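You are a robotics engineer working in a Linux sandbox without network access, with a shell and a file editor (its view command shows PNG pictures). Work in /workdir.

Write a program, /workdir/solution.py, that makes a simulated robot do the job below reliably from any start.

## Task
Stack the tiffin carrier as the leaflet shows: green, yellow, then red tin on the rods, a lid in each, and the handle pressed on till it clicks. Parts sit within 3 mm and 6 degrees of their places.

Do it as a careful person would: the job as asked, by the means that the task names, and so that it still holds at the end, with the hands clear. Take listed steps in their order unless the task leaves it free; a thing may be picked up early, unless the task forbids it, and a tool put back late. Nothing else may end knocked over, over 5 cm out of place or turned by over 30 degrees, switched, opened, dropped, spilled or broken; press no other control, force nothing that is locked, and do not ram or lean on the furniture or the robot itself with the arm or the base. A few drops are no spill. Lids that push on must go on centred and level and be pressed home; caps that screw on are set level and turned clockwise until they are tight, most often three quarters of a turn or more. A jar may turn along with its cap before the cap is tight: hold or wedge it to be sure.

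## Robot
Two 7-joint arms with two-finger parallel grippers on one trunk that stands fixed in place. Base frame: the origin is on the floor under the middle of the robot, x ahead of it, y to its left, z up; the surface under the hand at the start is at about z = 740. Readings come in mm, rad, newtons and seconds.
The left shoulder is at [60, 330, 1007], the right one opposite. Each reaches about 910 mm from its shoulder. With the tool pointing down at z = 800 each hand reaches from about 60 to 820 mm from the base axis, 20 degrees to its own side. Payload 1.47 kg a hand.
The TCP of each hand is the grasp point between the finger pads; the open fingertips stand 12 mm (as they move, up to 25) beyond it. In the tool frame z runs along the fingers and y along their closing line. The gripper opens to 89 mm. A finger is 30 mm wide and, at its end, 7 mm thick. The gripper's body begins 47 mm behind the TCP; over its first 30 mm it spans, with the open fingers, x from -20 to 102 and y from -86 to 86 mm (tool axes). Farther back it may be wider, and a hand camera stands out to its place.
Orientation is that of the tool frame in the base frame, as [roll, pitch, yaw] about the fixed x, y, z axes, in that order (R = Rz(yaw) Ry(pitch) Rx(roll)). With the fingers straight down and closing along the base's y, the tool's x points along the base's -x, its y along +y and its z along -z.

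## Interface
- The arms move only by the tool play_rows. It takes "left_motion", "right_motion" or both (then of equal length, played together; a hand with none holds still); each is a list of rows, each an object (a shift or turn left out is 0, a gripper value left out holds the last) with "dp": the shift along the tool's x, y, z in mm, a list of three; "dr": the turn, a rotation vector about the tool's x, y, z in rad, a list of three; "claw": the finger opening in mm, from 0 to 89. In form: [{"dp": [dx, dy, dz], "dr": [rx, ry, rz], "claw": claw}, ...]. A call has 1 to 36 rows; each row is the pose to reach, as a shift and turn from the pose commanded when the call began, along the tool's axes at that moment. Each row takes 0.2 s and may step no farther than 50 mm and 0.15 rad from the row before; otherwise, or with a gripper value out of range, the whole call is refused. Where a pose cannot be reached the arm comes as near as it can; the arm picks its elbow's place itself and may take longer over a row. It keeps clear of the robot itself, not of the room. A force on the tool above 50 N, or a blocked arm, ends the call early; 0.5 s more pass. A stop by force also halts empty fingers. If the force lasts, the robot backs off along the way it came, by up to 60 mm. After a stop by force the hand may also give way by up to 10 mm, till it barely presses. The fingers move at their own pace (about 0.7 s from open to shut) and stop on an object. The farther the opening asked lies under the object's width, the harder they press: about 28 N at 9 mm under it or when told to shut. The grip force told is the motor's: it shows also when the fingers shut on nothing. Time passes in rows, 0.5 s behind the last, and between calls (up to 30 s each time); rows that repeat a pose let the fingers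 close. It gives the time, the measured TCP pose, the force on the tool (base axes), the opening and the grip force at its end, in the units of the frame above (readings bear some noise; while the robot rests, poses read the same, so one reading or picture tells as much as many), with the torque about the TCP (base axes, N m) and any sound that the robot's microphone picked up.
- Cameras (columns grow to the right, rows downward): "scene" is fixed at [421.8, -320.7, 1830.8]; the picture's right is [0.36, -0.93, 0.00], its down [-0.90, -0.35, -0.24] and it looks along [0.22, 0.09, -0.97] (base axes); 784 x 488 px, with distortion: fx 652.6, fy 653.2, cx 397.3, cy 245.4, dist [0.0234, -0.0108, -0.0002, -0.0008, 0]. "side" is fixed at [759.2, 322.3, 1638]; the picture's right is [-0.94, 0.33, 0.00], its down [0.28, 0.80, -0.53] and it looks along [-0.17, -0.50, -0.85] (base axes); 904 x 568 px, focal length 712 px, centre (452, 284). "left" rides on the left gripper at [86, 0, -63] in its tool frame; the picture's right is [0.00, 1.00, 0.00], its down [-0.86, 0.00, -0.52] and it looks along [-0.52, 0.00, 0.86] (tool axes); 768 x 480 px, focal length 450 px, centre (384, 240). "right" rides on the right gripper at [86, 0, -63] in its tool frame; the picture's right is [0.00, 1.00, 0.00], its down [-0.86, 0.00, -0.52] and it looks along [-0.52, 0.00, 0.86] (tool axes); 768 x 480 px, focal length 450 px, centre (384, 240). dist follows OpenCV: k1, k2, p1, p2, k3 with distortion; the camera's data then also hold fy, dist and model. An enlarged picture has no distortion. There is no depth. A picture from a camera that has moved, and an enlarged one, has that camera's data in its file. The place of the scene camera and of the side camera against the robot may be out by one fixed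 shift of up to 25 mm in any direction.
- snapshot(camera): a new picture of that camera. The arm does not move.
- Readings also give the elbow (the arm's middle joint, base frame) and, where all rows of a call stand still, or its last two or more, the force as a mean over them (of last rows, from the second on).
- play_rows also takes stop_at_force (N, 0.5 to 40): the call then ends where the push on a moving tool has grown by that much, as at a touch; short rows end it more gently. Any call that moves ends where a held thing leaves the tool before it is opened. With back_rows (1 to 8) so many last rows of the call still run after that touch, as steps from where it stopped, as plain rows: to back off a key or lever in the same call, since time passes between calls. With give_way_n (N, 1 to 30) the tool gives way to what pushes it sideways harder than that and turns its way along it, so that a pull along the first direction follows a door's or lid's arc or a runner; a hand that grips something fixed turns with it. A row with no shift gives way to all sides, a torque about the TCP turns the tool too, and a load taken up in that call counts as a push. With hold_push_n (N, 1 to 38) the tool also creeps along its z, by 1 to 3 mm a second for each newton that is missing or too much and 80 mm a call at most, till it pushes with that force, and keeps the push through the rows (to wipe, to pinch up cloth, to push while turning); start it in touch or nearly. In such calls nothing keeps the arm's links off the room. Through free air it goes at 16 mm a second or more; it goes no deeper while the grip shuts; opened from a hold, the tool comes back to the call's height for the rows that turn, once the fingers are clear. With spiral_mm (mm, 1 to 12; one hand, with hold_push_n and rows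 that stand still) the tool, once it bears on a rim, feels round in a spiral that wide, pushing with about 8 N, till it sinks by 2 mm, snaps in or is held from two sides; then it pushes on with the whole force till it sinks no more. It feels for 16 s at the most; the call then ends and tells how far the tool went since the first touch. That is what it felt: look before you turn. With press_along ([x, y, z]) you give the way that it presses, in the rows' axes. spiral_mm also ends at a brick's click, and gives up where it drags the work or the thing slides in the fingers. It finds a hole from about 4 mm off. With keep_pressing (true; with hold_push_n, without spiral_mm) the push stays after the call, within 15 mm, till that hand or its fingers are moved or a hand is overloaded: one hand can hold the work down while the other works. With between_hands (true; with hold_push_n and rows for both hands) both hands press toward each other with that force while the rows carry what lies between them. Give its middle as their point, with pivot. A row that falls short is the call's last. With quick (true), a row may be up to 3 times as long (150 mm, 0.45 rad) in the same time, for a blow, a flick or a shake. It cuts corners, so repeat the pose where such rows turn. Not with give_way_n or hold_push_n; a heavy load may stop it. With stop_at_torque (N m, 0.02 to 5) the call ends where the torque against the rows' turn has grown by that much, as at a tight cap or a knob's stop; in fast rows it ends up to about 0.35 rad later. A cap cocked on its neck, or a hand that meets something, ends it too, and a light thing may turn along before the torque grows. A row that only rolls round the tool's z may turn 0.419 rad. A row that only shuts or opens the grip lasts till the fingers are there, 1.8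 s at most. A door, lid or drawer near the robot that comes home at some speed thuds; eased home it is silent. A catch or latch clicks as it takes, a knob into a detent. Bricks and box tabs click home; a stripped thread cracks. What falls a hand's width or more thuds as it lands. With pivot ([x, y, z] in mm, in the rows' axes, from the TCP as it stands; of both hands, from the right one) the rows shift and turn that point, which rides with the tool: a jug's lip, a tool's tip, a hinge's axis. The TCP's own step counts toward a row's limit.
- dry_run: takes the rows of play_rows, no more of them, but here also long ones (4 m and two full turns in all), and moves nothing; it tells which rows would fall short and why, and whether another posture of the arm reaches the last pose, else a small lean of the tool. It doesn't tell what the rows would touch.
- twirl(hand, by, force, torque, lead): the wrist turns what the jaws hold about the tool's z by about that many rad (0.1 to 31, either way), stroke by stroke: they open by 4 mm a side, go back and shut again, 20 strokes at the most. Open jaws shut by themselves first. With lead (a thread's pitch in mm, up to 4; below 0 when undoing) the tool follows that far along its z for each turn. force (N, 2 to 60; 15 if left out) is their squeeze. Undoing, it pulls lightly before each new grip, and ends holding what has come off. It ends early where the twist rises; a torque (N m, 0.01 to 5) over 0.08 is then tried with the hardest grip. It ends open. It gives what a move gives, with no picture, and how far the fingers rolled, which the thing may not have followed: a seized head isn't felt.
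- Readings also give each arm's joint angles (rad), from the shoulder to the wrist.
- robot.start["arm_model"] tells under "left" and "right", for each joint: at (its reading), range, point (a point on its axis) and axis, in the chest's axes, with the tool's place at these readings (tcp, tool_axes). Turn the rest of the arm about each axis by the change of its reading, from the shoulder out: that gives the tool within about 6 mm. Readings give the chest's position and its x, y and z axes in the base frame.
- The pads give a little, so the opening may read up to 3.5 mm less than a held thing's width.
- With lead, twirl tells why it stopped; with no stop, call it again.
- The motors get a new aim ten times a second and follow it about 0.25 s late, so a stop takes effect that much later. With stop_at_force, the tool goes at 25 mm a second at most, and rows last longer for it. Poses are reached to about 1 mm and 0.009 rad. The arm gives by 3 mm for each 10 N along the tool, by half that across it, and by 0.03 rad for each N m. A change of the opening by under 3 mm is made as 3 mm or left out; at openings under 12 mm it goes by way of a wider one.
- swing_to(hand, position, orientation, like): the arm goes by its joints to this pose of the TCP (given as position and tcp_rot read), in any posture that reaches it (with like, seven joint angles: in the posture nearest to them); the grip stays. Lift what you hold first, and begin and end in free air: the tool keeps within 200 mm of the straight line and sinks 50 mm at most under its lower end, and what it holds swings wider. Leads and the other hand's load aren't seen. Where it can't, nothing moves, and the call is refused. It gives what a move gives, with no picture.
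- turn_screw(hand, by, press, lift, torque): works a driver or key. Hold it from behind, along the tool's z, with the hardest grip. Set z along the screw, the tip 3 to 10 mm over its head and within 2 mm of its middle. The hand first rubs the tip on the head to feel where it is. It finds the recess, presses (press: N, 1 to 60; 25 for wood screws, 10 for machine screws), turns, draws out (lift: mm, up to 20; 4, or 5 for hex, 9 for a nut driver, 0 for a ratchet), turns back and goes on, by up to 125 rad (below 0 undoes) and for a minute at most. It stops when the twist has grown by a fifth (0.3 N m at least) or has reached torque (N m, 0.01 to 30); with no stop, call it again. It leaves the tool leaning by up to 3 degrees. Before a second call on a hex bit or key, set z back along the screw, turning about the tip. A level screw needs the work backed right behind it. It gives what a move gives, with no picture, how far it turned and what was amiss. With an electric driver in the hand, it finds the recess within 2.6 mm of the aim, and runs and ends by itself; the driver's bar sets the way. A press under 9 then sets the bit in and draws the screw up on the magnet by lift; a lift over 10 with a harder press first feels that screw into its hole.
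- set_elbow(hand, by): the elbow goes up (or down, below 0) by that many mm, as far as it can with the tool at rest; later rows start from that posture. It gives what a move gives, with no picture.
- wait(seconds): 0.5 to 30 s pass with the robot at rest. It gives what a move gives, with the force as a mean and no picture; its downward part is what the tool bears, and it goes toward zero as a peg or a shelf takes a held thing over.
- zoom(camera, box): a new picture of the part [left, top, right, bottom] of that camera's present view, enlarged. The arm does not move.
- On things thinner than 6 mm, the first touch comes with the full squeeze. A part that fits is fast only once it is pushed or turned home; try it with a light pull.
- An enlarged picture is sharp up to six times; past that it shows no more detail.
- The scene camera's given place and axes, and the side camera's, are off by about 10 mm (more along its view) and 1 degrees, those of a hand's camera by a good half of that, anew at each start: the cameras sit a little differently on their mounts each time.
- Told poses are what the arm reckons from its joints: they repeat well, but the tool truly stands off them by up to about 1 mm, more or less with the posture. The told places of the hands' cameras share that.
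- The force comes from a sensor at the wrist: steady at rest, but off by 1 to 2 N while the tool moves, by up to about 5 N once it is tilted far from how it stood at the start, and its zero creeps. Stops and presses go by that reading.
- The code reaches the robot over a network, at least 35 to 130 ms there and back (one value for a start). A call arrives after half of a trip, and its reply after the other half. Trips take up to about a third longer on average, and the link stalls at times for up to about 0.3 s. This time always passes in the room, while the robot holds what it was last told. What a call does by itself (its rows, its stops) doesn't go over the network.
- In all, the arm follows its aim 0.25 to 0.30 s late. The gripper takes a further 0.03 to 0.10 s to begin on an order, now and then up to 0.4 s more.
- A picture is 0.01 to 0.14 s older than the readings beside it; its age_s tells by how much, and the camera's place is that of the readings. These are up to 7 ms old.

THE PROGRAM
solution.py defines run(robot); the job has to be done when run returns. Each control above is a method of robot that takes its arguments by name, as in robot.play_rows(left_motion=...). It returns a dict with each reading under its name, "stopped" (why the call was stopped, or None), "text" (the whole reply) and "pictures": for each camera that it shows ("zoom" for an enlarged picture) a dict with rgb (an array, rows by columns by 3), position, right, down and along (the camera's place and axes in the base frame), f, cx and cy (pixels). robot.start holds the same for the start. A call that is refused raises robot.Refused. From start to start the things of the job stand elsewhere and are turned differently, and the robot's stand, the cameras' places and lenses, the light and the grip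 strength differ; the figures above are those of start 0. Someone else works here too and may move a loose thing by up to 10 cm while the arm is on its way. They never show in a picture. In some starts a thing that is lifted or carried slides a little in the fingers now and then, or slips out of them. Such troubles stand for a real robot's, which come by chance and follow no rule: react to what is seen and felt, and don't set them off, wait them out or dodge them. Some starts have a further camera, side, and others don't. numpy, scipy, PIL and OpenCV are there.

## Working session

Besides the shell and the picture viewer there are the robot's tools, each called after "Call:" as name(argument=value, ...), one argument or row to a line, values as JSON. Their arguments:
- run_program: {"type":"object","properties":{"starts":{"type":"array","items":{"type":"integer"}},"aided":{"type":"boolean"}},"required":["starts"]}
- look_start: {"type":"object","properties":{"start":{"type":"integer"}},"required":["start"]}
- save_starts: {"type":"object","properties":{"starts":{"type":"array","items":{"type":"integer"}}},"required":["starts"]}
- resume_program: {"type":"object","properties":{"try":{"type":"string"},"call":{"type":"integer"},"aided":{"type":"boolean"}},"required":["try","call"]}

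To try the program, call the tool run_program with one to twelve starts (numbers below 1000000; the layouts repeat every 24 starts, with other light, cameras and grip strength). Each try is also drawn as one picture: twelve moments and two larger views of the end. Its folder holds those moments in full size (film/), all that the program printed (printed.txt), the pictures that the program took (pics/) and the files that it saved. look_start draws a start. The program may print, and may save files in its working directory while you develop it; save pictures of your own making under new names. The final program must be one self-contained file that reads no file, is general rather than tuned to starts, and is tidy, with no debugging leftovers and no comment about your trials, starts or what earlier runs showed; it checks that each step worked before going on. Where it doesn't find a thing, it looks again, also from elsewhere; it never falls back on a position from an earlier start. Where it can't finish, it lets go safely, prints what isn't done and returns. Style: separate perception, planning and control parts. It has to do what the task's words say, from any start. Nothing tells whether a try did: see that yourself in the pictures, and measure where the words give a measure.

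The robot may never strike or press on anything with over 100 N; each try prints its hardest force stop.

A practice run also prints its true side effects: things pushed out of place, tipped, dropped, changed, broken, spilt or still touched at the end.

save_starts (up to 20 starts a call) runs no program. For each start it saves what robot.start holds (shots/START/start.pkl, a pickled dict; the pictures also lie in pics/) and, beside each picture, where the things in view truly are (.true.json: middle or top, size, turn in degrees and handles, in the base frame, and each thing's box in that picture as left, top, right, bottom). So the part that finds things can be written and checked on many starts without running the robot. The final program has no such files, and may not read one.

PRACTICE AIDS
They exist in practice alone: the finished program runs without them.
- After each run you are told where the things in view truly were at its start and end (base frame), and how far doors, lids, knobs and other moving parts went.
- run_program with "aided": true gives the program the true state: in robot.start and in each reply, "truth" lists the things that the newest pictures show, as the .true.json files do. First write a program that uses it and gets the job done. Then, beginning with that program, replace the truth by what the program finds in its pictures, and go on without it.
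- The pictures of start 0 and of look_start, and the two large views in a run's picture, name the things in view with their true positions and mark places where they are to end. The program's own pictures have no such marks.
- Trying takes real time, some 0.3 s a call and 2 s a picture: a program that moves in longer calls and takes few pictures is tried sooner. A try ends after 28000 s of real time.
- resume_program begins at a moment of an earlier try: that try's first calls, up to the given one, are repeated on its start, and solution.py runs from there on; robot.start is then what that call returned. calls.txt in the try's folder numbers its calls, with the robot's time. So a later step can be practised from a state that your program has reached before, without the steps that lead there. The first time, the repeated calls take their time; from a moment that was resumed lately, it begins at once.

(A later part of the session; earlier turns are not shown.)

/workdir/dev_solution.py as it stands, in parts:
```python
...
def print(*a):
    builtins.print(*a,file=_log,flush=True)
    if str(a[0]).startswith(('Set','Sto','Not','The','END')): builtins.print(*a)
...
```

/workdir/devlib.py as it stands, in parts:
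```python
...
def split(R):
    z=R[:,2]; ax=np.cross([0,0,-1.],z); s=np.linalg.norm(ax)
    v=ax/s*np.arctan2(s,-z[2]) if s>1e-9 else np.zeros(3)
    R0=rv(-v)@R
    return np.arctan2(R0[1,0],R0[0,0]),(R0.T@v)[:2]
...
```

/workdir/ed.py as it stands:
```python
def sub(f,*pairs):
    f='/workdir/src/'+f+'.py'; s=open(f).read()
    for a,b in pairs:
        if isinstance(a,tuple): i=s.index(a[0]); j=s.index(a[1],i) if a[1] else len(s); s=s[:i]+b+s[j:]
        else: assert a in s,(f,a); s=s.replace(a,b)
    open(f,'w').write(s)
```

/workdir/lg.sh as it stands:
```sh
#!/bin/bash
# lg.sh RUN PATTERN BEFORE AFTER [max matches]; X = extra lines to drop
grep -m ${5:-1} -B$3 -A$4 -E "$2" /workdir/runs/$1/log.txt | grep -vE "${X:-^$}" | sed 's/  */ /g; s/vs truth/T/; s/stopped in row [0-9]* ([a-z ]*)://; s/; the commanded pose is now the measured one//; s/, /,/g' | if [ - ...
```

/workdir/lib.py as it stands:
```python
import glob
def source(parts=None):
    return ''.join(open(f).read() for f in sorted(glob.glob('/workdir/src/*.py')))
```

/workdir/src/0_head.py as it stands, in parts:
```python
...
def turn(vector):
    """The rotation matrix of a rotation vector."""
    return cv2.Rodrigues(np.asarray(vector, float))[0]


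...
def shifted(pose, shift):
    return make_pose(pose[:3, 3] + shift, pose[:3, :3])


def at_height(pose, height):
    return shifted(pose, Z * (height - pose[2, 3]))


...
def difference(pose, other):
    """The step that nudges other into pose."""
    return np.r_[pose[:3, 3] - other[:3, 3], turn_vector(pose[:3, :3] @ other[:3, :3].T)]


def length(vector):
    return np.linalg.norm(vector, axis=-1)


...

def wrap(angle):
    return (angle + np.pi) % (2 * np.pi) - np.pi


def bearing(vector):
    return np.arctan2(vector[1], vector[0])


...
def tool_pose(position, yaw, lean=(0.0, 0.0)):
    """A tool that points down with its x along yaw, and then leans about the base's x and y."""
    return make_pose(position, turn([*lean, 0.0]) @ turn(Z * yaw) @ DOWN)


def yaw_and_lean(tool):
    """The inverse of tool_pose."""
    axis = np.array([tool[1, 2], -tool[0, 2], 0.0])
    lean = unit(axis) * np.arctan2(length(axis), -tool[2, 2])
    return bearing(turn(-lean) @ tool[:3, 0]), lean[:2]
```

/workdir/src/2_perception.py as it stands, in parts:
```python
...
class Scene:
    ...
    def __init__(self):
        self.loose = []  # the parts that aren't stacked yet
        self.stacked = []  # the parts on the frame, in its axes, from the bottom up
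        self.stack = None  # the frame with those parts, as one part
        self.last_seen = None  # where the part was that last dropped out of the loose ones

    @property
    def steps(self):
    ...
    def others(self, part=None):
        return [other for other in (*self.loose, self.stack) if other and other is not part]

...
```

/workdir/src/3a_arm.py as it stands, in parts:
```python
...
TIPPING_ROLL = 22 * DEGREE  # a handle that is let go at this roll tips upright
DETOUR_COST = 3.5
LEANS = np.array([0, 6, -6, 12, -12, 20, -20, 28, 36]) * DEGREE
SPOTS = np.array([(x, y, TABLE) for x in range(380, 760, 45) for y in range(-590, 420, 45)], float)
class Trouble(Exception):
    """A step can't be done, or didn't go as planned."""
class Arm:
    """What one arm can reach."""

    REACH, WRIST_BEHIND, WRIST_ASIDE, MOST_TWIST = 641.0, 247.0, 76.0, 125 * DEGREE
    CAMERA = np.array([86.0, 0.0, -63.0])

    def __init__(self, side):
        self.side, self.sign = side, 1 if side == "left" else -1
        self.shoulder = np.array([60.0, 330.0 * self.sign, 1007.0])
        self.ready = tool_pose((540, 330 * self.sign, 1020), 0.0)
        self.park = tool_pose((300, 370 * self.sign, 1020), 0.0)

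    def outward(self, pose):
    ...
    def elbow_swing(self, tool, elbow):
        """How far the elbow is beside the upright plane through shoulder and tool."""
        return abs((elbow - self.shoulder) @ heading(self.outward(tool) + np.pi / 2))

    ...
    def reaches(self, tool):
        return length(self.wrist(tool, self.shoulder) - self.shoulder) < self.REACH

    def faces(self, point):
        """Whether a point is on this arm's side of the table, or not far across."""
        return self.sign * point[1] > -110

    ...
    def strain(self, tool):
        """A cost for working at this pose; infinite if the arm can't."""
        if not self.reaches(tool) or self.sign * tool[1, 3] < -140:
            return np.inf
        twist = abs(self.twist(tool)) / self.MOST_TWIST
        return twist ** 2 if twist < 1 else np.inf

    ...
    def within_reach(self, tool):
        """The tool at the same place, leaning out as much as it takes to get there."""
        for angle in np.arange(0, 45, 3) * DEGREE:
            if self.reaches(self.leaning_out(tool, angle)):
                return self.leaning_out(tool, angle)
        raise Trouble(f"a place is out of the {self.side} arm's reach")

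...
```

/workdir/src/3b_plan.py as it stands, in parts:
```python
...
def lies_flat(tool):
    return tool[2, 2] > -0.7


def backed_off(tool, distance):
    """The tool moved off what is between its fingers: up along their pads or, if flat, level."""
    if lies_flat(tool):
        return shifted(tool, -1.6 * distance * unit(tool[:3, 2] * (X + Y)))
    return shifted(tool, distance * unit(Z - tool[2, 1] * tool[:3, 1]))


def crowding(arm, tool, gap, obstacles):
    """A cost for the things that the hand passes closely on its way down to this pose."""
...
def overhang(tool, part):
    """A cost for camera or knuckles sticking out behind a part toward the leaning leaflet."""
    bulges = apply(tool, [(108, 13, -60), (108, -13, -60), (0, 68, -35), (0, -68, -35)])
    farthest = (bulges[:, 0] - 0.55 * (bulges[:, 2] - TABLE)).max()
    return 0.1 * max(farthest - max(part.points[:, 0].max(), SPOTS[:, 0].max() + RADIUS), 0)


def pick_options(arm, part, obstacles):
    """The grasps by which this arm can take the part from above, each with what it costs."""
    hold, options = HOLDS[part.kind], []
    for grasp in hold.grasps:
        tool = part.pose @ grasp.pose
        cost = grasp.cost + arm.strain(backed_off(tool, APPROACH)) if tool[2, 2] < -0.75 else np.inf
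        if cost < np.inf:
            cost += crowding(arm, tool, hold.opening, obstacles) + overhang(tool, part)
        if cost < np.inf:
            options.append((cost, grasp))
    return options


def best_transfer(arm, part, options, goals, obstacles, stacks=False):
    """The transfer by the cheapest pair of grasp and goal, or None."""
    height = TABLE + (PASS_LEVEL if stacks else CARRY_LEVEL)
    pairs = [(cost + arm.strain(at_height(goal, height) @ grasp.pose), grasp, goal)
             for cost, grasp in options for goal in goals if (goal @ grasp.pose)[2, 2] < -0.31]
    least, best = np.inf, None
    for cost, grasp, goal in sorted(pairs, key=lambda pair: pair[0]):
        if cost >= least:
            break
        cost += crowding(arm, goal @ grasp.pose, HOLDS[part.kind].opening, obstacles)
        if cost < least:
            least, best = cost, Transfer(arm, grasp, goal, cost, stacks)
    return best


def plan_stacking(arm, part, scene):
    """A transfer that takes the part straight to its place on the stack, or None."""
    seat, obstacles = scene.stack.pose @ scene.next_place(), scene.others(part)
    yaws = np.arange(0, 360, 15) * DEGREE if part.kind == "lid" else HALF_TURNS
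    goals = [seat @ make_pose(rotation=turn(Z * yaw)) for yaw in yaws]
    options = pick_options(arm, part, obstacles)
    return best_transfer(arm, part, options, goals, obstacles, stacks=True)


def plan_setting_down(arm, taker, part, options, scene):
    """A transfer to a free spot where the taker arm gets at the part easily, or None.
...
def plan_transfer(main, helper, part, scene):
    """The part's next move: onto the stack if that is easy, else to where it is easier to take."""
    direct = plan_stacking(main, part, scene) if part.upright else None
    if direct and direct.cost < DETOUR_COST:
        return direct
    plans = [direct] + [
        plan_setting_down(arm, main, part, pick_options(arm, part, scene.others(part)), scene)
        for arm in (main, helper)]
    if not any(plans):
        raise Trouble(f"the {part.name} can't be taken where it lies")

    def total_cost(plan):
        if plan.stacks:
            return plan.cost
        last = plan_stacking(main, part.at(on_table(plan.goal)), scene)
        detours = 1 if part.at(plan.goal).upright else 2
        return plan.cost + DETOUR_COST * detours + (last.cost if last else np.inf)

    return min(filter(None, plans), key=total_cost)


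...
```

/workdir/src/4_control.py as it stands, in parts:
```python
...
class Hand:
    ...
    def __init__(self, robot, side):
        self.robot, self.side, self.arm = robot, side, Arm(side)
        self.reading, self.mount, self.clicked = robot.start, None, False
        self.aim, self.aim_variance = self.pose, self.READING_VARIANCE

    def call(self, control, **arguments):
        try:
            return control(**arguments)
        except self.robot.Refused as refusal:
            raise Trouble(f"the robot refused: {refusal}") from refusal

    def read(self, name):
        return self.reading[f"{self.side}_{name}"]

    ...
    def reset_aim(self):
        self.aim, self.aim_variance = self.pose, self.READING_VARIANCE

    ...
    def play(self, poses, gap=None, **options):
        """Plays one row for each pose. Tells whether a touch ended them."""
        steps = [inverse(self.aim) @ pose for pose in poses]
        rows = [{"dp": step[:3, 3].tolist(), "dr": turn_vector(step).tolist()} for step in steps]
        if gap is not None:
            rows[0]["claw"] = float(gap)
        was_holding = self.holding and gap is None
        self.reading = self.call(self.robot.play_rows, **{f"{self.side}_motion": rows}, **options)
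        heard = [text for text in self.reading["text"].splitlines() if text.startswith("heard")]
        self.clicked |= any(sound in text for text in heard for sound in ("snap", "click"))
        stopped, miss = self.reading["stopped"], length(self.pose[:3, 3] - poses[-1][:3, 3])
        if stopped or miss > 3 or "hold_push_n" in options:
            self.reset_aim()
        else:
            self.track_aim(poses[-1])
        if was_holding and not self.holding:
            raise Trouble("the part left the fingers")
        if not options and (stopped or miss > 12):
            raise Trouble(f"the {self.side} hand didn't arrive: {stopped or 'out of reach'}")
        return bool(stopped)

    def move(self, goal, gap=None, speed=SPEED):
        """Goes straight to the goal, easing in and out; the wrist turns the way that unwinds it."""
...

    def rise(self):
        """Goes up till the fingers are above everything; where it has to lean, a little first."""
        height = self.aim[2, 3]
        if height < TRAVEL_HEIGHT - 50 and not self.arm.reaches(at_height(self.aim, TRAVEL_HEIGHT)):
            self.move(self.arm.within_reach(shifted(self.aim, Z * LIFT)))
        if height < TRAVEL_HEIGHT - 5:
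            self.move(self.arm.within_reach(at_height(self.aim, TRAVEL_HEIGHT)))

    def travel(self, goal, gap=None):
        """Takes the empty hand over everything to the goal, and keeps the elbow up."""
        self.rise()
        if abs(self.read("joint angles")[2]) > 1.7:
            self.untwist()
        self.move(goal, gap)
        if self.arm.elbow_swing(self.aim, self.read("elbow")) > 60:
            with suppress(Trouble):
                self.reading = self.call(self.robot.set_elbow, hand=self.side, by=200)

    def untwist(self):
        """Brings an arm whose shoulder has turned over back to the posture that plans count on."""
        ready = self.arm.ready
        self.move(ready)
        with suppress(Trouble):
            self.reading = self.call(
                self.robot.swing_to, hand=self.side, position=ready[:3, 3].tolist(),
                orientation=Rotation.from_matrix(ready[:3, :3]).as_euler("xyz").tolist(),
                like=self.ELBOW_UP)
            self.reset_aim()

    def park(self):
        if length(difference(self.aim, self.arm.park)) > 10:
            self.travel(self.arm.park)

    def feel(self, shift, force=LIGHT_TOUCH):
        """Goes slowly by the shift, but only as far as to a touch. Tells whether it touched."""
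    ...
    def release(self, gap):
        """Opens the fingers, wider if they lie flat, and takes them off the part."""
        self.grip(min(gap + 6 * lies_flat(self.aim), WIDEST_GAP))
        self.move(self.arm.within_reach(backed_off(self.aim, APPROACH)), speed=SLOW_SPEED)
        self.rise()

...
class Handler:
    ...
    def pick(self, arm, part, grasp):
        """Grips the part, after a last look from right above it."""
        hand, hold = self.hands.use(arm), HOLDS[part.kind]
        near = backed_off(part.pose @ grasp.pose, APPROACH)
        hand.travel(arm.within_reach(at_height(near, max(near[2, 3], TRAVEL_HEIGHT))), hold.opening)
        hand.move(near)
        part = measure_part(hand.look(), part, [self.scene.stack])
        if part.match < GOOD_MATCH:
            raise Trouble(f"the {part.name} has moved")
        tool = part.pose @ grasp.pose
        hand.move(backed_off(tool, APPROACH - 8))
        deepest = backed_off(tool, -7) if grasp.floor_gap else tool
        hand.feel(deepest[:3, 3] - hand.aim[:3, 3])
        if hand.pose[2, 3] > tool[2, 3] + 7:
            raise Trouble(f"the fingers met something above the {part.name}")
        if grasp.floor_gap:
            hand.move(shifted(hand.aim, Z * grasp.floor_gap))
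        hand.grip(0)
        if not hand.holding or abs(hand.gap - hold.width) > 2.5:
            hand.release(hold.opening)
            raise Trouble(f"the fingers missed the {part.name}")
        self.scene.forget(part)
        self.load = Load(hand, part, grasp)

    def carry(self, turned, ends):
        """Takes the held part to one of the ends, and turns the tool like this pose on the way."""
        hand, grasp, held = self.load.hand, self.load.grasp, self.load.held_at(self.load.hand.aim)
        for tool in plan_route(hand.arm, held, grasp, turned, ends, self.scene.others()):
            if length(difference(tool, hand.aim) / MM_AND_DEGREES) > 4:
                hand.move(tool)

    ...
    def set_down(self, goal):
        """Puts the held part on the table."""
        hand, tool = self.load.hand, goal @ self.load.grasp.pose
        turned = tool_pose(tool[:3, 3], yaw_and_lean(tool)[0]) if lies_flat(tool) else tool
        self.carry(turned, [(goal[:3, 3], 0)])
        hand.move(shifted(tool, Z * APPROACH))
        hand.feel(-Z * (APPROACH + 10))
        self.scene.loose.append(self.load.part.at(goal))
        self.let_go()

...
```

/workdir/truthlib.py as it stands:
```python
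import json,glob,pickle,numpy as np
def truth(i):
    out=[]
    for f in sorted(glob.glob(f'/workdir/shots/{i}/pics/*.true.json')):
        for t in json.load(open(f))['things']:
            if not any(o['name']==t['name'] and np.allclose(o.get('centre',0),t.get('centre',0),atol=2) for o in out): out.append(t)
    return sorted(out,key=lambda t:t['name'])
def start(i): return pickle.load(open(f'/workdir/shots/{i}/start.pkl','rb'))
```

```bash
cd /workdir && cat > e1.py <<'E'
from ed import sub
sub('3a_arm',
 ('''    REACH, WRIST_BEHIND, WRIST_ASIDE, MOST_TWIST = 641.0, 247.0, 76.0, 125 * DEGREE
''','''    LEAST_REACH, REACH = 160.0, 641.0  # from shoulder to wrist
    WRIST_BEHIND, WRIST_ASIDE, MOST_TWIST = 247.0, 76.0, 125 * DEGREE
'''),
 (('        """A cost for working at this pose','        twist = abs'),'''        """A cost for working at this pose; infinite if the arm can't, or would meet the other."""
        wrist = self.wrist(tool, self.shoulder)
        if not (self.LEAST_REACH < length(wrist - self.shoulder) < self.REACH
                and self.faces(wrist) and self.faces(tool[:3, 3], across=140)):
            return np.inf
'''),
 ('def faces(self, point):','def faces(self, point, across=110):'),('point[1] > -110','point[1] > -across'),
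 ('DETOUR_COST = 3.5\n','DETOUR_COST, REPEAT_COST = 3.5, 1.0\n'))
sub('2_perception',('''loose ones
''','''loose ones
        self.tried = []  # the tool poses at which a hand has gone for a part
'''))
sub('3b_plan',
 (('def pick_options','def best_transfer'),'''def pick_options(arm, part, scene):
    """The grasps by which this arm can take the part from above, each with what it costs.

    A pose that was tried before costs more, so that a failure isn't repeated for long.
    """
    hold, options = HOLDS[part.kind], []
    for grasp in hold.grasps:
        tool = part.pose @ grasp.pose
        cost = grasp.cost + arm.strain(backed_off(tool, APPROACH)) if tool[2, 2] < -0.75 else np.inf
        if cost < np.inf:
            cost += crowding(arm, tool, hold.opening, scene.others(part)) + overhang(tool, part)
        if cost < np.inf:
            repeats = sum(unlikeness(tool, tried) < 30 for tried in scene.tried)
            options.append((cost + REPEAT_COST * repeats, grasp))
    return options


'''),
 ('options = pick_options(arm, part, obstacles)','options = pick_options(arm, part, scene)'),
 ('''    plans = [direct] + [
        plan_setting_down(arm, main, part, pick_options(arm, part, scene.others(part)), scene)
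        for arm in (main, helper)]
''','''    plans = [direct] + [plan_setting_down(arm, main, part, pick_options(arm, part, scene), scene)
                        for arm in (main, helper)]
'''))
sub('0_head',('''def wrap(''','''def unlikeness(pose, other):
    """How far two poses are from each other, with a degree counted like a millimetre."""
    return length(difference(pose, other) / MM_AND_DEGREES)


def wrap('''))
sub('4_control',
 ('length(difference(tool, hand.aim) / MM_AND_DEGREES) > 4','unlikeness(tool, hand.aim) > 4'),
 ('length(difference(self.aim, self.arm.park)) > 10','unlikeness(self.aim, self.arm.park) > 10'),
 ('self.reading, self.mount, self.clicked = robot.start, None, False','self.reading, self.mount = robot.start, None\n        self.clicked = self.stuck = False'),
 ('if stopped or miss > 3 or "hold_push_n" in options:','if stopped or miss > (10 if options else 3) or "hold_push_n" in options:'),
 ('''            raise Trouble(f"the {self.side} hand didn't''','''            self.stuck = True
            raise Trouble(f"the {self.side} hand didn't'''),
 (('    def rise','    def park'),'''    def rise(self):
        """Goes up till the fingers are above everything; a stuck hand turns upright meanwhile."""
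        top, way = at_height(self.aim, TRAVEL_HEIGHT), TRAVEL_HEIGHT - self.aim[2, 3]
        if self.stuck:
            top = upright(top)
        if way > LIFT and not self.arm.reaches(top):
            self.move(self.arm.within_reach(shifted(self.aim, Z * LIFT)))
        if way > 5:
            self.move(self.arm.within_reach(top))

    def travel(self, goal, gap=None):
        """Takes the empty hand over everything to the goal, and keeps the elbow up."""
        self.rise()
        if self.stuck or abs(self.read("joint angles")[2]) > 1.7:
            self.untwist()
        self.move(goal, gap)
        if self.arm.elbow_swing(self.aim, self.read("elbow")) > 60:
            with suppress(Trouble):
                self.reading = self.call(self.robot.set_elbow, hand=self.side, by=200)

    def untwist(self):
        """Brings the arm back to the posture that the plans count on."""
        ready = self.arm.ready
        with suppress(Trouble):
            self.move(ready)
        with suppress(Trouble):
            self.reading = self.call(
                self.robot.swing_to, hand=self.side, position=ready[:3, 3].tolist(),
                orientation=Rotation.from_matrix(ready[:3, :3]).as_euler("xyz").tolist(),
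                like=self.ELBOW_UP)
            self.reset_aim()
        self.stuck = False

'''),
 ('''        """Opens the fingers, wider if they lie flat, and takes them off the part."""
''','''        """Stops pushing, opens the fingers, wider if they lie flat, and takes them off the part."""
        self.play([self.pose])
'''),
 ('''        turned = tool_pose(tool[:3, 3], yaw_and_lean(tool)[0]) if lies_flat(tool) else tool
        self.carry(turned, [(goal[:3, 3], 0)])''','''        self.carry(upright(tool) if lies_flat(tool) else tool, [(goal[:3, 3], 0)])'''),
 ('''        near = backed_off(part.pose @ grasp.pose, APPROACH)
''','''        self.scene.tried.append(part.pose @ grasp.pose)
        near = backed_off(part.pose @ grasp.pose, APPROACH)
'''))
sub('0_head',('''    return bearing(turn(-lean) @ tool[:3, 0]), lean[:2]
''','''    return bearing(turn(-lean) @ tool[:3, 0]), lean[:2]


def upright(tool):
    """The tool without its lean."""
    return tool_pose(tool[:3, 3], yaw_and_lean(tool)[0])
'''))
E
python e1.py; python t_plan.py | sed 's/.* h>/h>/;t;s/.* h/h/' | tr '\n' ';'; python t_plan.py | grep -c FAIL; cat t_rand.py; python t_rand.py | tail -8
```

```text
h>R0.0/0 h0.0/0 6s;h0.6/1 5s;h>R1.0/2 h0.0/0 9s;h>L4.5/5[192, 95]* h1.1/2 12s;h2.6/5[128] 8s;h0.5/1 5s;h>R0.0/1 h0.0/0 12s;h>R2.0/3[128, 62]* h0.0/0 11s;h>R2.4/3 h0.0/0 10s;h>R2.4/3 h0.0/0 8s;h>R3.7/4* h0.0/0 9s;h>R1.0/2 h0.0/0 7s;h>R0.0/1* h0.0/0* 8s;h>R0.0/0 h0.0/0 10s;h>R3.7/4 h0.0/0 13s;h>R0.5/1[95, 62]* h0.0/0 13s;h0.0/0* 5s;h>R4.7/5* h0.0/0* 10s;h>R3.7/4 h0.0/0 7s;h1.6/3[127, 62]* 4s;h>R0.5/1 h0.0/0 10s;h>R0.0/0 h0.0/0[95, 62]* 12s;h>R0.0/0 h0.0/0 10s;h>R3.0/3* h0.0/0 7s;0
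from t_plan import *
def job(seed):
    rng=np.random.default_rng(seed); sc=Scene()
    f=np.array([rng.uniform(516,711),rng.uniform(-190,0),740]); sc.stack=Part('frame',SHAPES['frame'],make_pose(f,turn(Z*rng.uniform(0,6.3))))
    for _ in range(6): grow(sc)
    while 1:
        h=f+rng.uniform(115,190)*heading(rng.uniform(-.7,.7)); roll=rng.choice([0,96,96,96])*DEGREE
        p=Part('handle',SHAPES['handle'],make_pose(h+Z*(10 if roll else 24),turn(Z*rng.uniform(0,6.3))@turn(X*roll))@make_pose(-Z*24))
        if h[0]<840 and sc.stack.shape.distance(apply(inverse(sc.stack.pose),p.points))>32: break
    arms=Arm('right'),Arm('left'); out=[f'{seed} {f[:2].round()} {bearing(sc.stack.pose[:3,0])/DEGREE:.0f} {h[:2].round()} {bearing(p.pose[:3,0])/DEGREE:.0f} {"lying" if roll else "up"}']
    for n in range(5):
        sc.loose=[p]
        try: plan=plan_transfer(*arms,p,sc)
        except Trouble: return ' '.join(out)+' FAIL'
        out.append(f'{plan.arm.side[0]}{plan.grasp.cost:.1f}/{plan.cost:.0f}')
        if plan.stacks: return ' '.join(out)
        p=p.at(on_table(plan.goal) if plan.goal[2,2]>.7 else plan.goal)
    return ' '.join(out)+' FAIL loop'
if __name__=='__main__':
    R=Pool(2).map(job,range(60)); print('\n'.join(r for r in R if 'FAIL' in r))
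4 [700. -93.] -8 [833.   1.] 97 lying FAIL
10 [ 702. -151.] -61 [ 829. -148.] -111 up FAIL
50 [670. -32.] -162 [825. -53.] 96 lying FAIL
55 [678. -25.] 79 [811. -26.] -106 lying FAIL
```

```bash
cd /workdir && sed -i 's/\bupright(to/straightened(to/g' src/*.py && grep -n straightened src/*.py && cat > lint.py <<'E'
import lib,ast,re
s=lib.source()
for i,l in enumerate(s.split('\n')):
    if len(l)>100 or l!=l.rstrip(): print('LINE',i,len(l),l)
t=ast.parse(s)
names=[]
for n in ast.walk(t):
    if isinstance(n,(ast.FunctionDef,ast.ClassDef)): names.append(n.name)
    if isinstance(n,ast.Name) and isinstance(n.ctx,ast.Store): names.append(n.id)
    if isinstance(n,ast.Attribute) and isinstance(n.ctx,ast.Store): names.append(n.attr)
    if isinstance(n,ast.alias): names.append(n.asname or n.name)
used={n.id for n in ast.walk(t) if isinstance(n,ast.Name) and isinstance(n.ctx,ast.Load)}|{n.attr for n in ast.walk(t) if isinstance(n,ast.Attribute) and isinstance(n.ctx,ast.Load)}
print('unused',sorted({n for n in names if n not in used and not n.startswith('_')}))
import builtins
args={n.arg for n in ast.walk(t) if isinstance(n,ast.arg)}|{n.name for n in ast.walk(t) if isinstance(n,ast.ExceptHandler)}
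print('undefined',sorted({n.id for n in ast.walk(t) if isinstance(n,ast.Name)}-set(names)-args-set(dir(builtins))))
for f in ast.walk(t):
    if isinstance(f,ast.FunctionDef):
        st={n.id for n in ast.walk(f) if isinstance(n,ast.Name) and isinstance(n.ctx,ast.Store)}|{a.arg for a in f.args.args}; ld={n.id for n in ast.walk(f) if isinstance(n,ast.Name) and isinstance(n.ctx,ast.Load)}
        if st-ld-{'_','self'}: print('local unused',f.name,st-ld-{'_','self'})
print(len(s.split('\n')),'lines')
E
python lint.py
```

```text
src/0_head.py:123:def straightened(tool):
src/4_control.py:108:            top = straightened(top)
src/4_control.py:300:        self.carry(straightened(tool) if lies_flat(tool) else tool, [(goal[:3, 3], 0)])
unused ['least_squares', 'run']
undefined []
1670 lines
```

Call:
run_program(
  starts=[39,47,48,50,51,52,54,55,56,57,58,59],
  aided=true,
)

```text
start 39: the program ran to its end; ended at 579 s after 284 calls; force stops 0; side effects: none; picture: runs/029_start39/film.png
truly, at the start (base frame, mm): tiffin frame middle [525.0, -87.0, 827.0], turned 35.0 degrees; green tin middle [502.0, -301.0, 764.0], turned 131.0 degrees; tin lid middle [738.0, 333.0, 748.0], turned -103.0 degrees; yellow tin middle [568.0, 140.0, 764.0], turned 100.0 degrees; tin lid middle [687.0, -267.0, 748.0], turned -178.0 degrees; red tin middle [595.0, -489.0, 764.0], turned 16.0 degrees; tin lid middle [729.0, 127.0, 748.0], turned -70.0 degrees; tiffin handle middle [680.0, -54.0, 750.0], turned -111.0 degrees
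truly, at the end (base frame, mm): tiffin frame middle [526.0, -86.0, 827.0], turned 34.0 degrees; green tin middle [526.0, -86.0, 769.0], turned -145.0 degrees; tin lid middle [526.0, -85.0, 886.0], turned 179.0 degrees; yellow tin middle [526.0, -86.0, 819.0], turned 34.0 degrees; tin lid middle [527.0, -85.0, 786.0], turned -175.0 degrees; red tin middle [526.0, -86.0, 869.0], turned 35.0 degrees; tin lid middle [526.0, -85.0, 836.0], turned -165.0 degrees; tiffin handle middle [385.0, 82.0, 764.0], turned 52.0 degrees
Setback: the part left the fingers.
Setback: the lid has moved.
Setback: the right hand didn't arrive: out of reach.
Setback: the right hand didn't arrive: out of reach.
Setback: the right hand didn't arrive: out of reach.
Setback: the right hand didn't arrive: out of reach.
Setback: the right hand didn't arrive: out of reach.
Setback: the right hand didn't arrive: out of reach.
Setback: the right hand didn't arrive: out of reach.
Setback: the right hand didn't arrive: out of reach.
Setback: the right hand didn't arrive: out of reach.
Not done: put on the handle, press the handle till it clicks.
END clock 579.2 looks 53 cpu 49

start 47: the program ran to its end; ended at 592 s after 286 calls; force stops 0; side effects: none; picture: runs/029_start47/film.png
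truly, at the start (base frame, mm): tiffin frame middle [644.0, -124.0, 827.0], turned -87.0 degrees; green tin middle [434.0, -291.0, 764.0], turned -59.0 degrees; tin lid middle [781.0, 286.0, 748.0], turned -62.0 degrees; yellow tin middle [521.0, 60.0, 764.0], turned -102.0 degrees; tin lid middle [694.0, -347.0, 748.0], turned -87.0 degrees; red tin middle [623.0, -484.0, 764.0], turned -1.0 degrees; tin lid middle [666.0, 62.0, 748.0], turned -76.0 degrees; tiffin handle middle [817.0, -170.0, 750.0], turned 25.0 degrees
truly, at the end (base frame, mm): tiffin frame middle [645.0, -124.0, 827.0], turned -87.0 degrees; green tin middle [645.0, -124.0, 769.0], turned 93.0 degrees; tin lid middle [645.0, -124.0, 886.0], turned -123.0 degrees; yellow tin middle [645.0, -123.0, 819.0], turned -87.0 degrees; tin lid middle [646.0, -124.0, 786.0], turned -35.0 degrees; red tin middle [645.0, -123.0, 869.0], turned 93.0 degrees; tin lid middle [646.0, -123.0, 836.0], turned -27.0 degrees; tiffin handle middle [645.0, -124.0, 920.0], turned 93.0 degrees
Setback: the part left the fingers.
Setback: the part left the fingers.
Setback: the part left the fingers.
The carrier is stacked and its handle has clicked.
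END clock 591.8 looks 59 cpu 45

start 48: the program ran to its end; ended at 447 s after 217 calls; force stops 0; side effects: none; picture: runs/029_start48/film.png
truly, at the start (base frame, mm): tiffin frame middle [567.0, -147.0, 827.0], turned 6.0 degrees; green tin middle [442.0, -379.0, 764.0], turned 65.0 degrees; tin lid middle [669.0, 89.0, 748.0], turned -75.0 degrees; yellow tin middle [529.0, 29.0, 764.0], turned 85.0 degrees; tin lid middle [701.0, -405.0, 748.0], turned -1.0 degrees; red tin middle [830.0, -571.0, 764.0], turned 104.0 degrees; tin lid middle [747.0, -100.0, 748.0], turned -110.0 degrees; tiffin handle middle [739.0, -223.0, 750.0], turned -169.0 degrees
truly, at the end (base frame, mm): tiffin frame middle [568.0, -146.0, 827.0], turned 7.0 degrees; green tin middle [568.0, -145.0, 769.0], turned 7.0 degrees; tin lid middle [569.0, -147.0, 886.0], turned -83.0 degrees; yellow tin middle [568.0, -146.0, 819.0], turned 7.0 degrees; tin lid middle [568.0, -146.0, 786.0], turned 35.0 degrees; red tin middle [568.0, -147.0, 869.0], turned -173.0 degrees; tin lid middle [568.0, -146.0, 836.0], turned -119.0 degrees; tiffin handle middle [568.0, -146.0, 920.0], turned -173.0 degrees
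The carrier is stacked and its handle has clicked.
END clock 446.8 looks 46 cpu 29

start 50: the program ran to its end; ended at 566 s after 259 calls; force stops 0; side effects: none; picture: runs/029_start50/film.png
truly, at the start (base frame, mm): tiffin frame middle [538.0, -191.0, 827.0], turned 112.0 degrees; green tin middle [547.0, -411.0, 764.0], turned -16.0 degrees; tin lid middle [487.0, 225.0, 748.0], turned 113.0 degrees; yellow tin middle [581.0, 29.0, 764.0], turned 3.0 degrees; tin lid middle [700.0, -244.0, 748.0], turned -90.0 degrees; red tin middle [730.0, -420.0, 764.0], turned -117.0 degrees; tin lid middle [740.0, 109.0, 748.0], turned -70.0 degrees; tiffin handle middle [747.0, -77.0, 750.0], turned -76.0 degrees
truly, at the end (base frame, mm): tiffin frame middle [538.0, -192.0, 827.0], turned 111.0 degrees; green tin middle [539.0, -192.0, 769.0], turned -70.0 degrees; tin lid middle [539.0, -192.0, 836.0], turned -24.0 degrees; yellow tin middle [538.0, -193.0, 819.0], turned -70.0 degrees; tin lid middle [539.0, -192.0, 786.0], turned -130.0 degrees; red tin middle [539.0, -192.0, 869.0], turned 111.0 degrees; tin lid middle [539.0, -192.0, 886.0], turned -80.0 degrees; tiffin handle middle [538.0, -192.0, 920.0], turned -69.0 degrees
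The carrier is stacked and its handle has clicked.
END clock 565.7 looks 50 cpu 37

start 51: the program ran to its end; ended at 555 s after 255 calls; force stops 0; side effects: none; picture: runs/029_start51/film.png
truly, at the start (base frame, mm): tiffin frame middle [711.0, -39.0, 827.0], turned -99.0 degrees; green tin middle [499.0, -120.0, 764.0], turned -35.0 degrees; tin lid middle [682.0, 325.0, 748.0], turned 40.0 degrees; yellow tin middle [521.0, 49.0, 764.0], turned 3.0 degrees; tin lid middle [767.0, -235.0, 748.0], turned 134.0 degrees; red tin middle [650.0, -391.0, 764.0], turned -14.0 degrees; tin lid middle [709.0, 131.0, 748.0], turned 27.0 degrees; tiffin handle middle [834.0, 10.0, 764.0], turned -111.0 degrees
truly, at the end (base frame, mm): tiffin frame middle [712.0, -38.0, 827.0], turned -98.0 degrees; green tin middle [712.0, -38.0, 769.0], turned 82.0 degrees; tin lid middle [712.0, -38.0, 886.0], turned -18.0 degrees; yellow tin middle [712.0, -38.0, 819.0], turned 82.0 degrees; tin lid middle [713.0, -39.0, 786.0], turned -173.0 degrees; red tin middle [712.0, -38.0, 869.0], turned 83.0 degrees; tin lid middle [713.0, -38.0, 836.0], turned -12.0 degrees; tiffin handle middle [712.0, -38.0, 920.0], turned -98.0 degrees
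Setback: the lid has moved.
The carrier is stacked and its handle has clicked.
END clock 555.4 looks 52 cpu 38

start 52: the program ran to its end; ended at 445 s after 219 calls; force stops 0; side effects: none; picture: runs/029_start52/film.png
truly, at the start (base frame, mm): tiffin frame middle [661.0, -184.0, 827.0], turned 8.0 degrees; green tin middle [530.0, -364.0, 764.0], turned -86.0 degrees; tin lid middle [599.0, 184.0, 748.0], turned -88.0 degrees; yellow tin middle [421.0, 34.0, 764.0], turned -115.0 degrees; tin lid middle [465.0, -162.0, 748.0], turned 74.0 degrees; red tin middle [540.0, -559.0, 764.0], turned -1.0 degrees; tin lid middle [697.0, 17.0, 748.0], turned 13.0 degrees; tiffin handle middle [788.0, -153.0, 764.0], turned -99.0 degrees
truly, at the end (base frame, mm): tiffin frame middle [661.0, -184.0, 827.0], turned 8.0 degrees; green tin middle [662.0, -185.0, 769.0], turned 8.0 degrees; tin lid middle [663.0, -183.0, 886.0], turned -113.0 degrees; yellow tin middle [662.0, -184.0, 819.0], turned -171.0 degrees; tin lid middle [662.0, -185.0, 786.0], turned 82.0 degrees; red tin middle [662.0, -183.0, 869.0], turned 9.0 degrees; tin lid middle [662.0, -184.0, 836.0], turned -8.0 degrees; tiffin handle middle [661.0, -184.0, 920.0], turned -172.0 degrees
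The carrier is stacked and its handle has clicked.
END clock 445.2 looks 45 cpu 30

start 54: the program ran to its end; ended at 535 s after 246 calls; force stops 0; side effects: none; picture: runs/029_start54/film.png
truly, at the start (base frame, mm): tiffin frame middle [679.0, -81.0, 827.0], turned -150.0 degrees; green tin middle [549.0, -287.0, 764.0], turned -63.0 degrees; tin lid middle [723.0, 291.0, 748.0], turned -7.0 degrees; yellow tin middle [531.0, 95.0, 764.0], turned -4.0 degrees; tin lid middle [753.0, -283.0, 748.0], turned 0.0 degrees; red tin middle [721.0, -503.0, 764.0], turned -12.0 degrees; tin lid middle [681.0, 76.0, 748.0], turned -93.0 degrees; tiffin handle middle [422.0, -90.0, 750.0], turned -55.0 degrees
truly, at the end (base frame, mm): tiffin frame middle [680.0, -81.0, 827.0], turned -151.0 degrees; green tin middle [680.0, -81.0, 769.0], turned 29.0 degrees; tin lid middle [680.0, -81.0, 886.0], turned -76.0 degrees; yellow tin middle [680.0, -82.0, 819.0], turned 29.0 degrees; tin lid middle [681.0, -81.0, 786.0], turned -31.0 degrees; red tin middle [680.0, -81.0, 869.0], turned 30.0 degrees; tin lid middle [681.0, -82.0, 836.0], turned -109.0 degrees; tiffin handle middle [680.0, -81.0, 920.0], turned -151.0 degrees
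The carrier is stacked and its handle has clicked.
END clock 535.4 looks 51 cpu 49

start 55: the program ran to its end; ended at 681 s after 307 calls; force stops 0; side effects: none; picture: runs/029_start55/film.png
truly, at the start (base frame, mm): tiffin frame middle [614.0, -113.0, 827.0], turned -89.0 degrees; green tin middle [421.0, -201.0, 764.0], turned -61.0 degrees; tin lid middle [844.0, 270.0, 748.0], turned -20.0 degrees; yellow tin middle [557.0, 69.0, 764.0], turned -78.0 degrees; tin lid middle [717.0, -331.0, 748.0], turned -114.0 degrees; red tin middle [687.0, -546.0, 764.0], turned -72.0 degrees; tin lid middle [732.0, 126.0, 748.0], turned -89.0 degrees; tiffin handle middle [728.0, -83.0, 750.0], turned -100.0 degrees
truly, at the end (base frame, mm): tiffin frame middle [614.0, -113.0, 827.0], turned -89.0 degrees; green tin middle [613.0, -112.0, 769.0], turned 91.0 degrees; tin lid middle [613.0, -112.0, 886.0], turned -127.0 degrees; yellow tin middle [614.0, -112.0, 819.0], turned -89.0 degrees; tin lid middle [614.0, -112.0, 786.0], turned -53.0 degrees; red tin middle [613.0, -112.0, 869.0], turned 92.0 degrees; tin lid middle [614.0, -112.0, 836.0], turned -129.0 degrees; tiffin handle middle [614.0, -113.0, 920.0], turned -89.0 degrees
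Setback: the part left the fingers.
Setback: the part left the fingers.
Setback: the right hand didn't arrive: stopped in row 1 (right hand): the held thing left the tool; the commanded pose is now the measured one.
The carrier is stacked and its handle has clicked.
END clock 680.6 looks 62 cpu 49

start 56: the program ran to its end; ended at 663 s after 302 calls; force stops 0; side effects: none; picture: runs/029_start56/film.png
truly, at the start (base frame, mm): tiffin frame middle [623.0, -68.0, 827.0], turned -173.0 degrees; green tin middle [447.0, -150.0, 764.0], turned -61.0 degrees; tin lid middle [682.0, 382.0, 748.0], turned -46.0 degrees; yellow tin middle [480.0, 155.0, 764.0], turned 114.0 degrees; tin lid middle [660.0, -445.0, 748.0], turned 33.0 degrees; red tin middle [467.0, -460.0, 764.0], turned 95.0 degrees; tin lid middle [707.0, 111.0, 748.0], turned -168.0 degrees; tiffin handle middle [765.0, -71.0, 750.0], turned 77.0 degrees
truly, at the end (base frame, mm): tiffin frame middle [624.0, -69.0, 827.0], turned -172.0 degrees; green tin middle [624.0, -68.0, 769.0], turned 7.0 degrees; tin lid middle [625.0, -68.0, 886.0], turned -126.0 degrees; yellow tin middle [625.0, -68.0, 819.0], turned 8.0 degrees; tin lid middle [624.0, -68.0, 786.0], turned 68.0 degrees; red tin middle [625.0, -68.0, 869.0], turned -173.0 degrees; tin lid middle [626.0, -68.0, 836.0], turned -161.0 degrees; tiffin handle middle [624.0, -69.0, 920.0], turned 7.0 degrees
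Setback: the part left the fingers.
Setback: the part left the fingers.
Setback: the part left the fingers.
Setback: the part left the fingers.
The carrier is stacked and its handle has clicked.
END clock 662.6 looks 62 cpu 46

start 57: the program ran to its end; ended at 732 s after 314 calls; force stops 0; side effects: none; picture: runs/029_start57/film.png
truly, at the start (base frame, mm): tiffin frame middle [631.0, -105.0, 827.0], turned -89.0 degrees; green tin middle [432.0, -213.0, 764.0], turned -66.0 degrees; tin lid middle [630.0, 272.0, 748.0], turned -129.0 degrees; yellow tin middle [431.0, -34.0, 764.0], turned -177.0 degrees; tin lid middle [717.0, -267.0, 748.0], turned -62.0 degrees; red tin middle [758.0, -529.0, 764.0], turned 9.0 degrees; tin lid middle [718.0, 63.0, 748.0], turned 144.0 degrees; tiffin handle middle [611.0, -406.0, 750.0], turned 17.0 degrees; leaflet middle [943.0, -62.0, 873.0], turned -84.0 degrees
truly, at the end (base frame, mm): tiffin frame middle [632.0, -105.0, 827.0], turned -88.0 degrees; green tin middle [633.0, -105.0, 769.0], turned -88.0 degrees; tin lid middle [630.0, -103.0, 886.0], turned 146.0 degrees; yellow tin middle [632.0, -104.0, 819.0], turned -88.0 degrees; tin lid middle [634.0, -104.0, 786.0], turned 1.0 degrees; red tin middle [632.0, -104.0, 869.0], turned 92.0 degrees; tin lid middle [631.0, -103.0, 836.0], turned -170.0 degrees; tiffin handle middle [632.0, -105.0, 920.0], turned 92.0 degrees
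Setback: the part left the fingers.
Setback: the part left the fingers.
The carrier is stacked and its handle has clicked.
END clock 731.9 looks 58 cpu 44

start 58: the program ran to its end; ended at 564 s after 269 calls; force stops 0; side effects: none; picture: runs/029_start58/film.png
truly, at the start (base frame, mm): tiffin frame middle [563.0, -34.0, 827.0], turned 8.0 degrees; green tin middle [482.0, -240.0, 764.0], turned -9.0 degrees; tin lid middle [688.0, 342.0, 748.0], turned 73.0 degrees; yellow tin middle [482.0, 167.0, 764.0], turned 10.0 degrees; tin lid middle [764.0, -256.0, 748.0], turned -160.0 degrees; red tin middle [756.0, -478.0, 764.0], turned 22.0 degrees; tin lid middle [713.0, 162.0, 748.0], turned -70.0 degrees; tiffin handle middle [731.0, -77.0, 750.0], turned 37.0 degrees
truly, at the end (base frame, mm): tiffin frame middle [563.0, -34.0, 827.0], turned 7.0 degrees; green tin middle [564.0, -33.0, 769.0], turned 7.0 degrees; tin lid middle [564.0, -34.0, 886.0], turned 46.0 degrees; yellow tin middle [563.0, -32.0, 819.0], turned 7.0 degrees; tin lid middle [564.0, -33.0, 786.0], turned -153.0 degrees; red tin middle [564.0, -33.0, 869.0], turned 7.0 degrees; tin lid middle [563.0, -32.0, 836.0], turned -137.0 degrees; tiffin handle middle [563.0, -34.0, 920.0], turned 7.0 degrees
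The carrier is stacked and its handle has clicked.
END clock 564.2 looks 53 cpu 41

start 59: the program ran to its end; ended at 510 s after 240 calls; force stops 0; side effects: none; picture: runs/029_start59/film.png
truly, at the start (base frame, mm): tiffin frame middle [526.0, -178.0, 827.0], turned -4.0 degrees; green tin middle [515.0, -401.0, 764.0], turned -96.0 degrees; tin lid middle [748.0, 159.0, 748.0], turned -7.0 degrees; yellow tin middle [576.0, 29.0, 764.0], turned 58.0 degrees; tin lid middle [689.0, -412.0, 748.0], turned 175.0 degrees; red tin middle [729.0, -577.0, 764.0], turned 179.0 degrees; tin lid middle [742.0, -13.0, 748.0], turned -105.0 degrees; tiffin handle middle [727.0, -173.0, 750.0], turned 82.0 degrees
truly, at the end (base frame, mm): tiffin frame middle [527.0, -178.0, 827.0], turned -4.0 degrees; green tin middle [527.0, -179.0, 769.0], turned -4.0 degrees; tin lid middle [528.0, -177.0, 886.0], turned -29.0 degrees; yellow tin middle [528.0, -179.0, 819.0], turned -5.0 degrees; tin lid middle [528.0, -178.0, 786.0], turned -159.0 degrees; red tin middle [528.0, -178.0, 869.0], turned 176.0 degrees; tin lid middle [528.0, -178.0, 836.0], turned -109.0 degrees; tiffin handle middle [527.0, -178.0, 920.0], turned 176.0 degrees
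The carrier is stacked and its handle has clicked.
END clock 510.2 looks 49 cpu 33
```

```bash
cd /workdir && Q=1 W=260 X="FIT|SEEN" ./lg.sh 029_start39 "Setback.*out of reach" 9 4 1;  W=150 X="SEEN" ./lg.sh 029_start55 "Setback.*held thing" 6 22 1
```

```text
 549.6 r pick.grip [348.1,52.2,772.2] F [-0.1,0.1,-0.3] gap 16.0 q [0.5,0.3,0.4,2.3,-1.0,0.4,2.5] 
 551.1 r set_down.carry.move [347.8,51.8,830.4] F [0.0,0.0,-1.4] gap 16.0 q [0.4,0.2,0.5,2.4,-0.7,0.5,2.2] 
 556.7 r set_down.carry.move [414.8,66.6,851.8] F [-0.4,0.2,-1.1] gap 16.0 q [0.1,0.5,0.9,1.9,-0.5,0.9,0.1] 
 560.1 r set_down.move [373.8,84.3,827.5] F [0.1,0.5,-0.9] gap 16.0 q [0.8,0.6,0.5,1.9,-1.3,1.5,1.1] 
 565.0 r set_down.feel [374.4,84.6,794.6] F [0.0,0.5,0.0] gap 16.0 q [0.9,0.7,0.5,1.9,-1.4,1.5,1.1]  TOUCH 
 565.8 r set_down.let_go.release [373.8,83.6,794.4] F [-0.1,0.7,0.0] gap 16.0 q [0.9,0.7,0.5,1.9,-1.4,1.5,1.1] 
 566.8 r let_go.release.grip [373.8,83.5,794.2] F [-0.3,0.3,-1.2] gap 29.9 q [0.9,0.7,0.5,1.9,-1.4,1.5,1.1] 
 568.8 r let_go.release.move [322.6,106.0,794.8] F [-0.1,0.5,-0.5] gap 29.9 q [1.0,0.7,0.5,1.9,-1.3,1.5,1.2] 
 570.2 r release.rise.move [323.6,106.3,853.8] F [-0.3,0.4,-0.5] gap 29.9 q [0.9,0.6,0.6,1.9,-1.3,1.6,1.1] ['right hand out of reach,approached as far as the arm can: row 4 (row 4: the arm would meet the other arm; short by 26.0 mm and 0.0 rad)']
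Setback: the right hand didn't arrive: out of reach.
 571.2 r travel.rise.move [323.5,106.3,853.7] F [-0.4,0.1,-0.5] gap 29.9 q [0.9,0.6,0.6,1.9,-1.3,1.6,1.1] ['right hand out of reach,approached as far as the arm can: row 2 (row 2: the arm would meet the other arm; short by 6.0 mm and 0.052 rad)']
Setback: the right hand didn't arrive: out of reach.
 572.2 r travel.rise.move [323.5,106.3,853.7] F [-0.5,0.3,-0.4] gap 29.9 q [0.9,0.6,0.6,1.9,-1.3,1.6,1.1] ['right hand out of reach,approached as far as the arm can: row 2 (row 2: the arm would meet the other arm; short by 6.0 mm and 0.052 rad)']
Setback: the right hand didn't arrive: out of reach.
 325.5 r pick.feel [381.0,85.2,768.2] F [0.0,0.3,1.3] gap 32.0  TOUCH 
 326.8 r pick.move [380.8,85.1,770.1] F [-0.1,0.1,0.6] gap 32.0 
 327.9 r pick.grip [380.9,85.2,770.1] F [-0.1,0.1,0.8] gap 18.0 
 329.7 r lift_over_rods.carry.move [381.0,85.2,831.4] F [0.0,0.0,0.7] gap 17.2 
Setback: the part left the fingers.
 330.4 r travel.rise.move [380.0,85.1,832.4] F [-0.1,0.1,0.6] gap 0.0  the held thing left the tool 
Setback: the right hand didn't arrive:  the held thing left the tool.
 332.5 r travel.rise.move [380.3,84.7,964.3] F [0.1,0.2,0.6] gap 0.0 
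 336.6 r travel.untwist.move [539.4,-330.3,1019.8] F [0.0,0.1,0.6] gap 0.0 
 337.6 r look_at.travel.untwist [540.3,-329.8,1019.8] F [0.1,0.1,0.6] gap 0.0 
 340.3 r look_at.travel.move [611.3,-112.9,1059.6] F [-0.1,0.2,0.7] gap 60.0 
LOOK 033_check_stack 
 FIT measure_stack frame 0.66 moved [-0.1 -0.1 -0.2 0.1 -0.1 -0. ] T [ 1. 0.9 -0.2] yaw 0.6 tilt 0.1/0
 FIT measure_stack frame 0.71 moved [ 0. -0.1 0. -0. -0. -0.1] T [ 1. 0.8 -0.2] yaw 0.5 tilt 0.2/0
 FIT measure_stack lid 0.38 moved [-2.1 -1.6 1.9 -1.2 0.5 -0. ] T [-1.1 -1.2 52.2] yaw 0.0 tilt 1.2/0
 FIT measure_stack frame 0.66 moved [-0.1 -0.1 -0.2 0.1 -0.1 -0. ] T [ 1. 0.9 -0.2] yaw 0.6 tilt 0.1/0
 FIT measure_stack frame 0.71 moved [ 0. -0.1 0. -0. -0. -0.1] T [ 1. 0.8 -0.2] yaw 0.5 tilt 0.2/0
 FIT measure_stack lid 0.38 moved [-2.1 -1.6 1.9 -1.2 0.5 -0. ] T [-1.1 -1.2 52.2] yaw 0.0 tilt 1.2/0
 FIT measure_stack frame 0.85 moved [-0.3 0.2 0.2 0.1 -0.1 -0. ] T [0.9 1.1 0.2] yaw 0.5 tilt 0.1/0
 FIT measure_stack frame 0.74 moved [ 0.1 -0.2 0. -0. -0. -0. ] T [0.9 0.9 0.2] yaw 0.5 tilt 0.1/0
 FIT measure_stack yellow tin 0.93 moved [-0.3 0.2 -0.1 -0.2 0.3 -0. ] T [0.8 0.2 0.1] yaw 0.5 tilt 0.3/0
 FIT measure_stack yellow tin 0.93 moved [-0.1 0.4 0. -0. 0. -0.1] T [0.9 0.3 0.2] yaw 0.5 tilt 0.1/0
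 344.2 r look_at.travel.move [364.4,66.3,962.6] F [-0.1,0.3,0.7] gap 60.0 
LOOK 034_locate 
PICK step 3 right lid [381. 87. 740.] cost 0.0
 347.8 r pick.travel.move [382.2,86.8,964.7] F [-0.2,0.2,0.6] gap 32.0 
 350.1 r pick.move [381.4,86.6,803.9] F [0.0,0.2,0.7] gap 32.0 
LOOK 035_pick 
```

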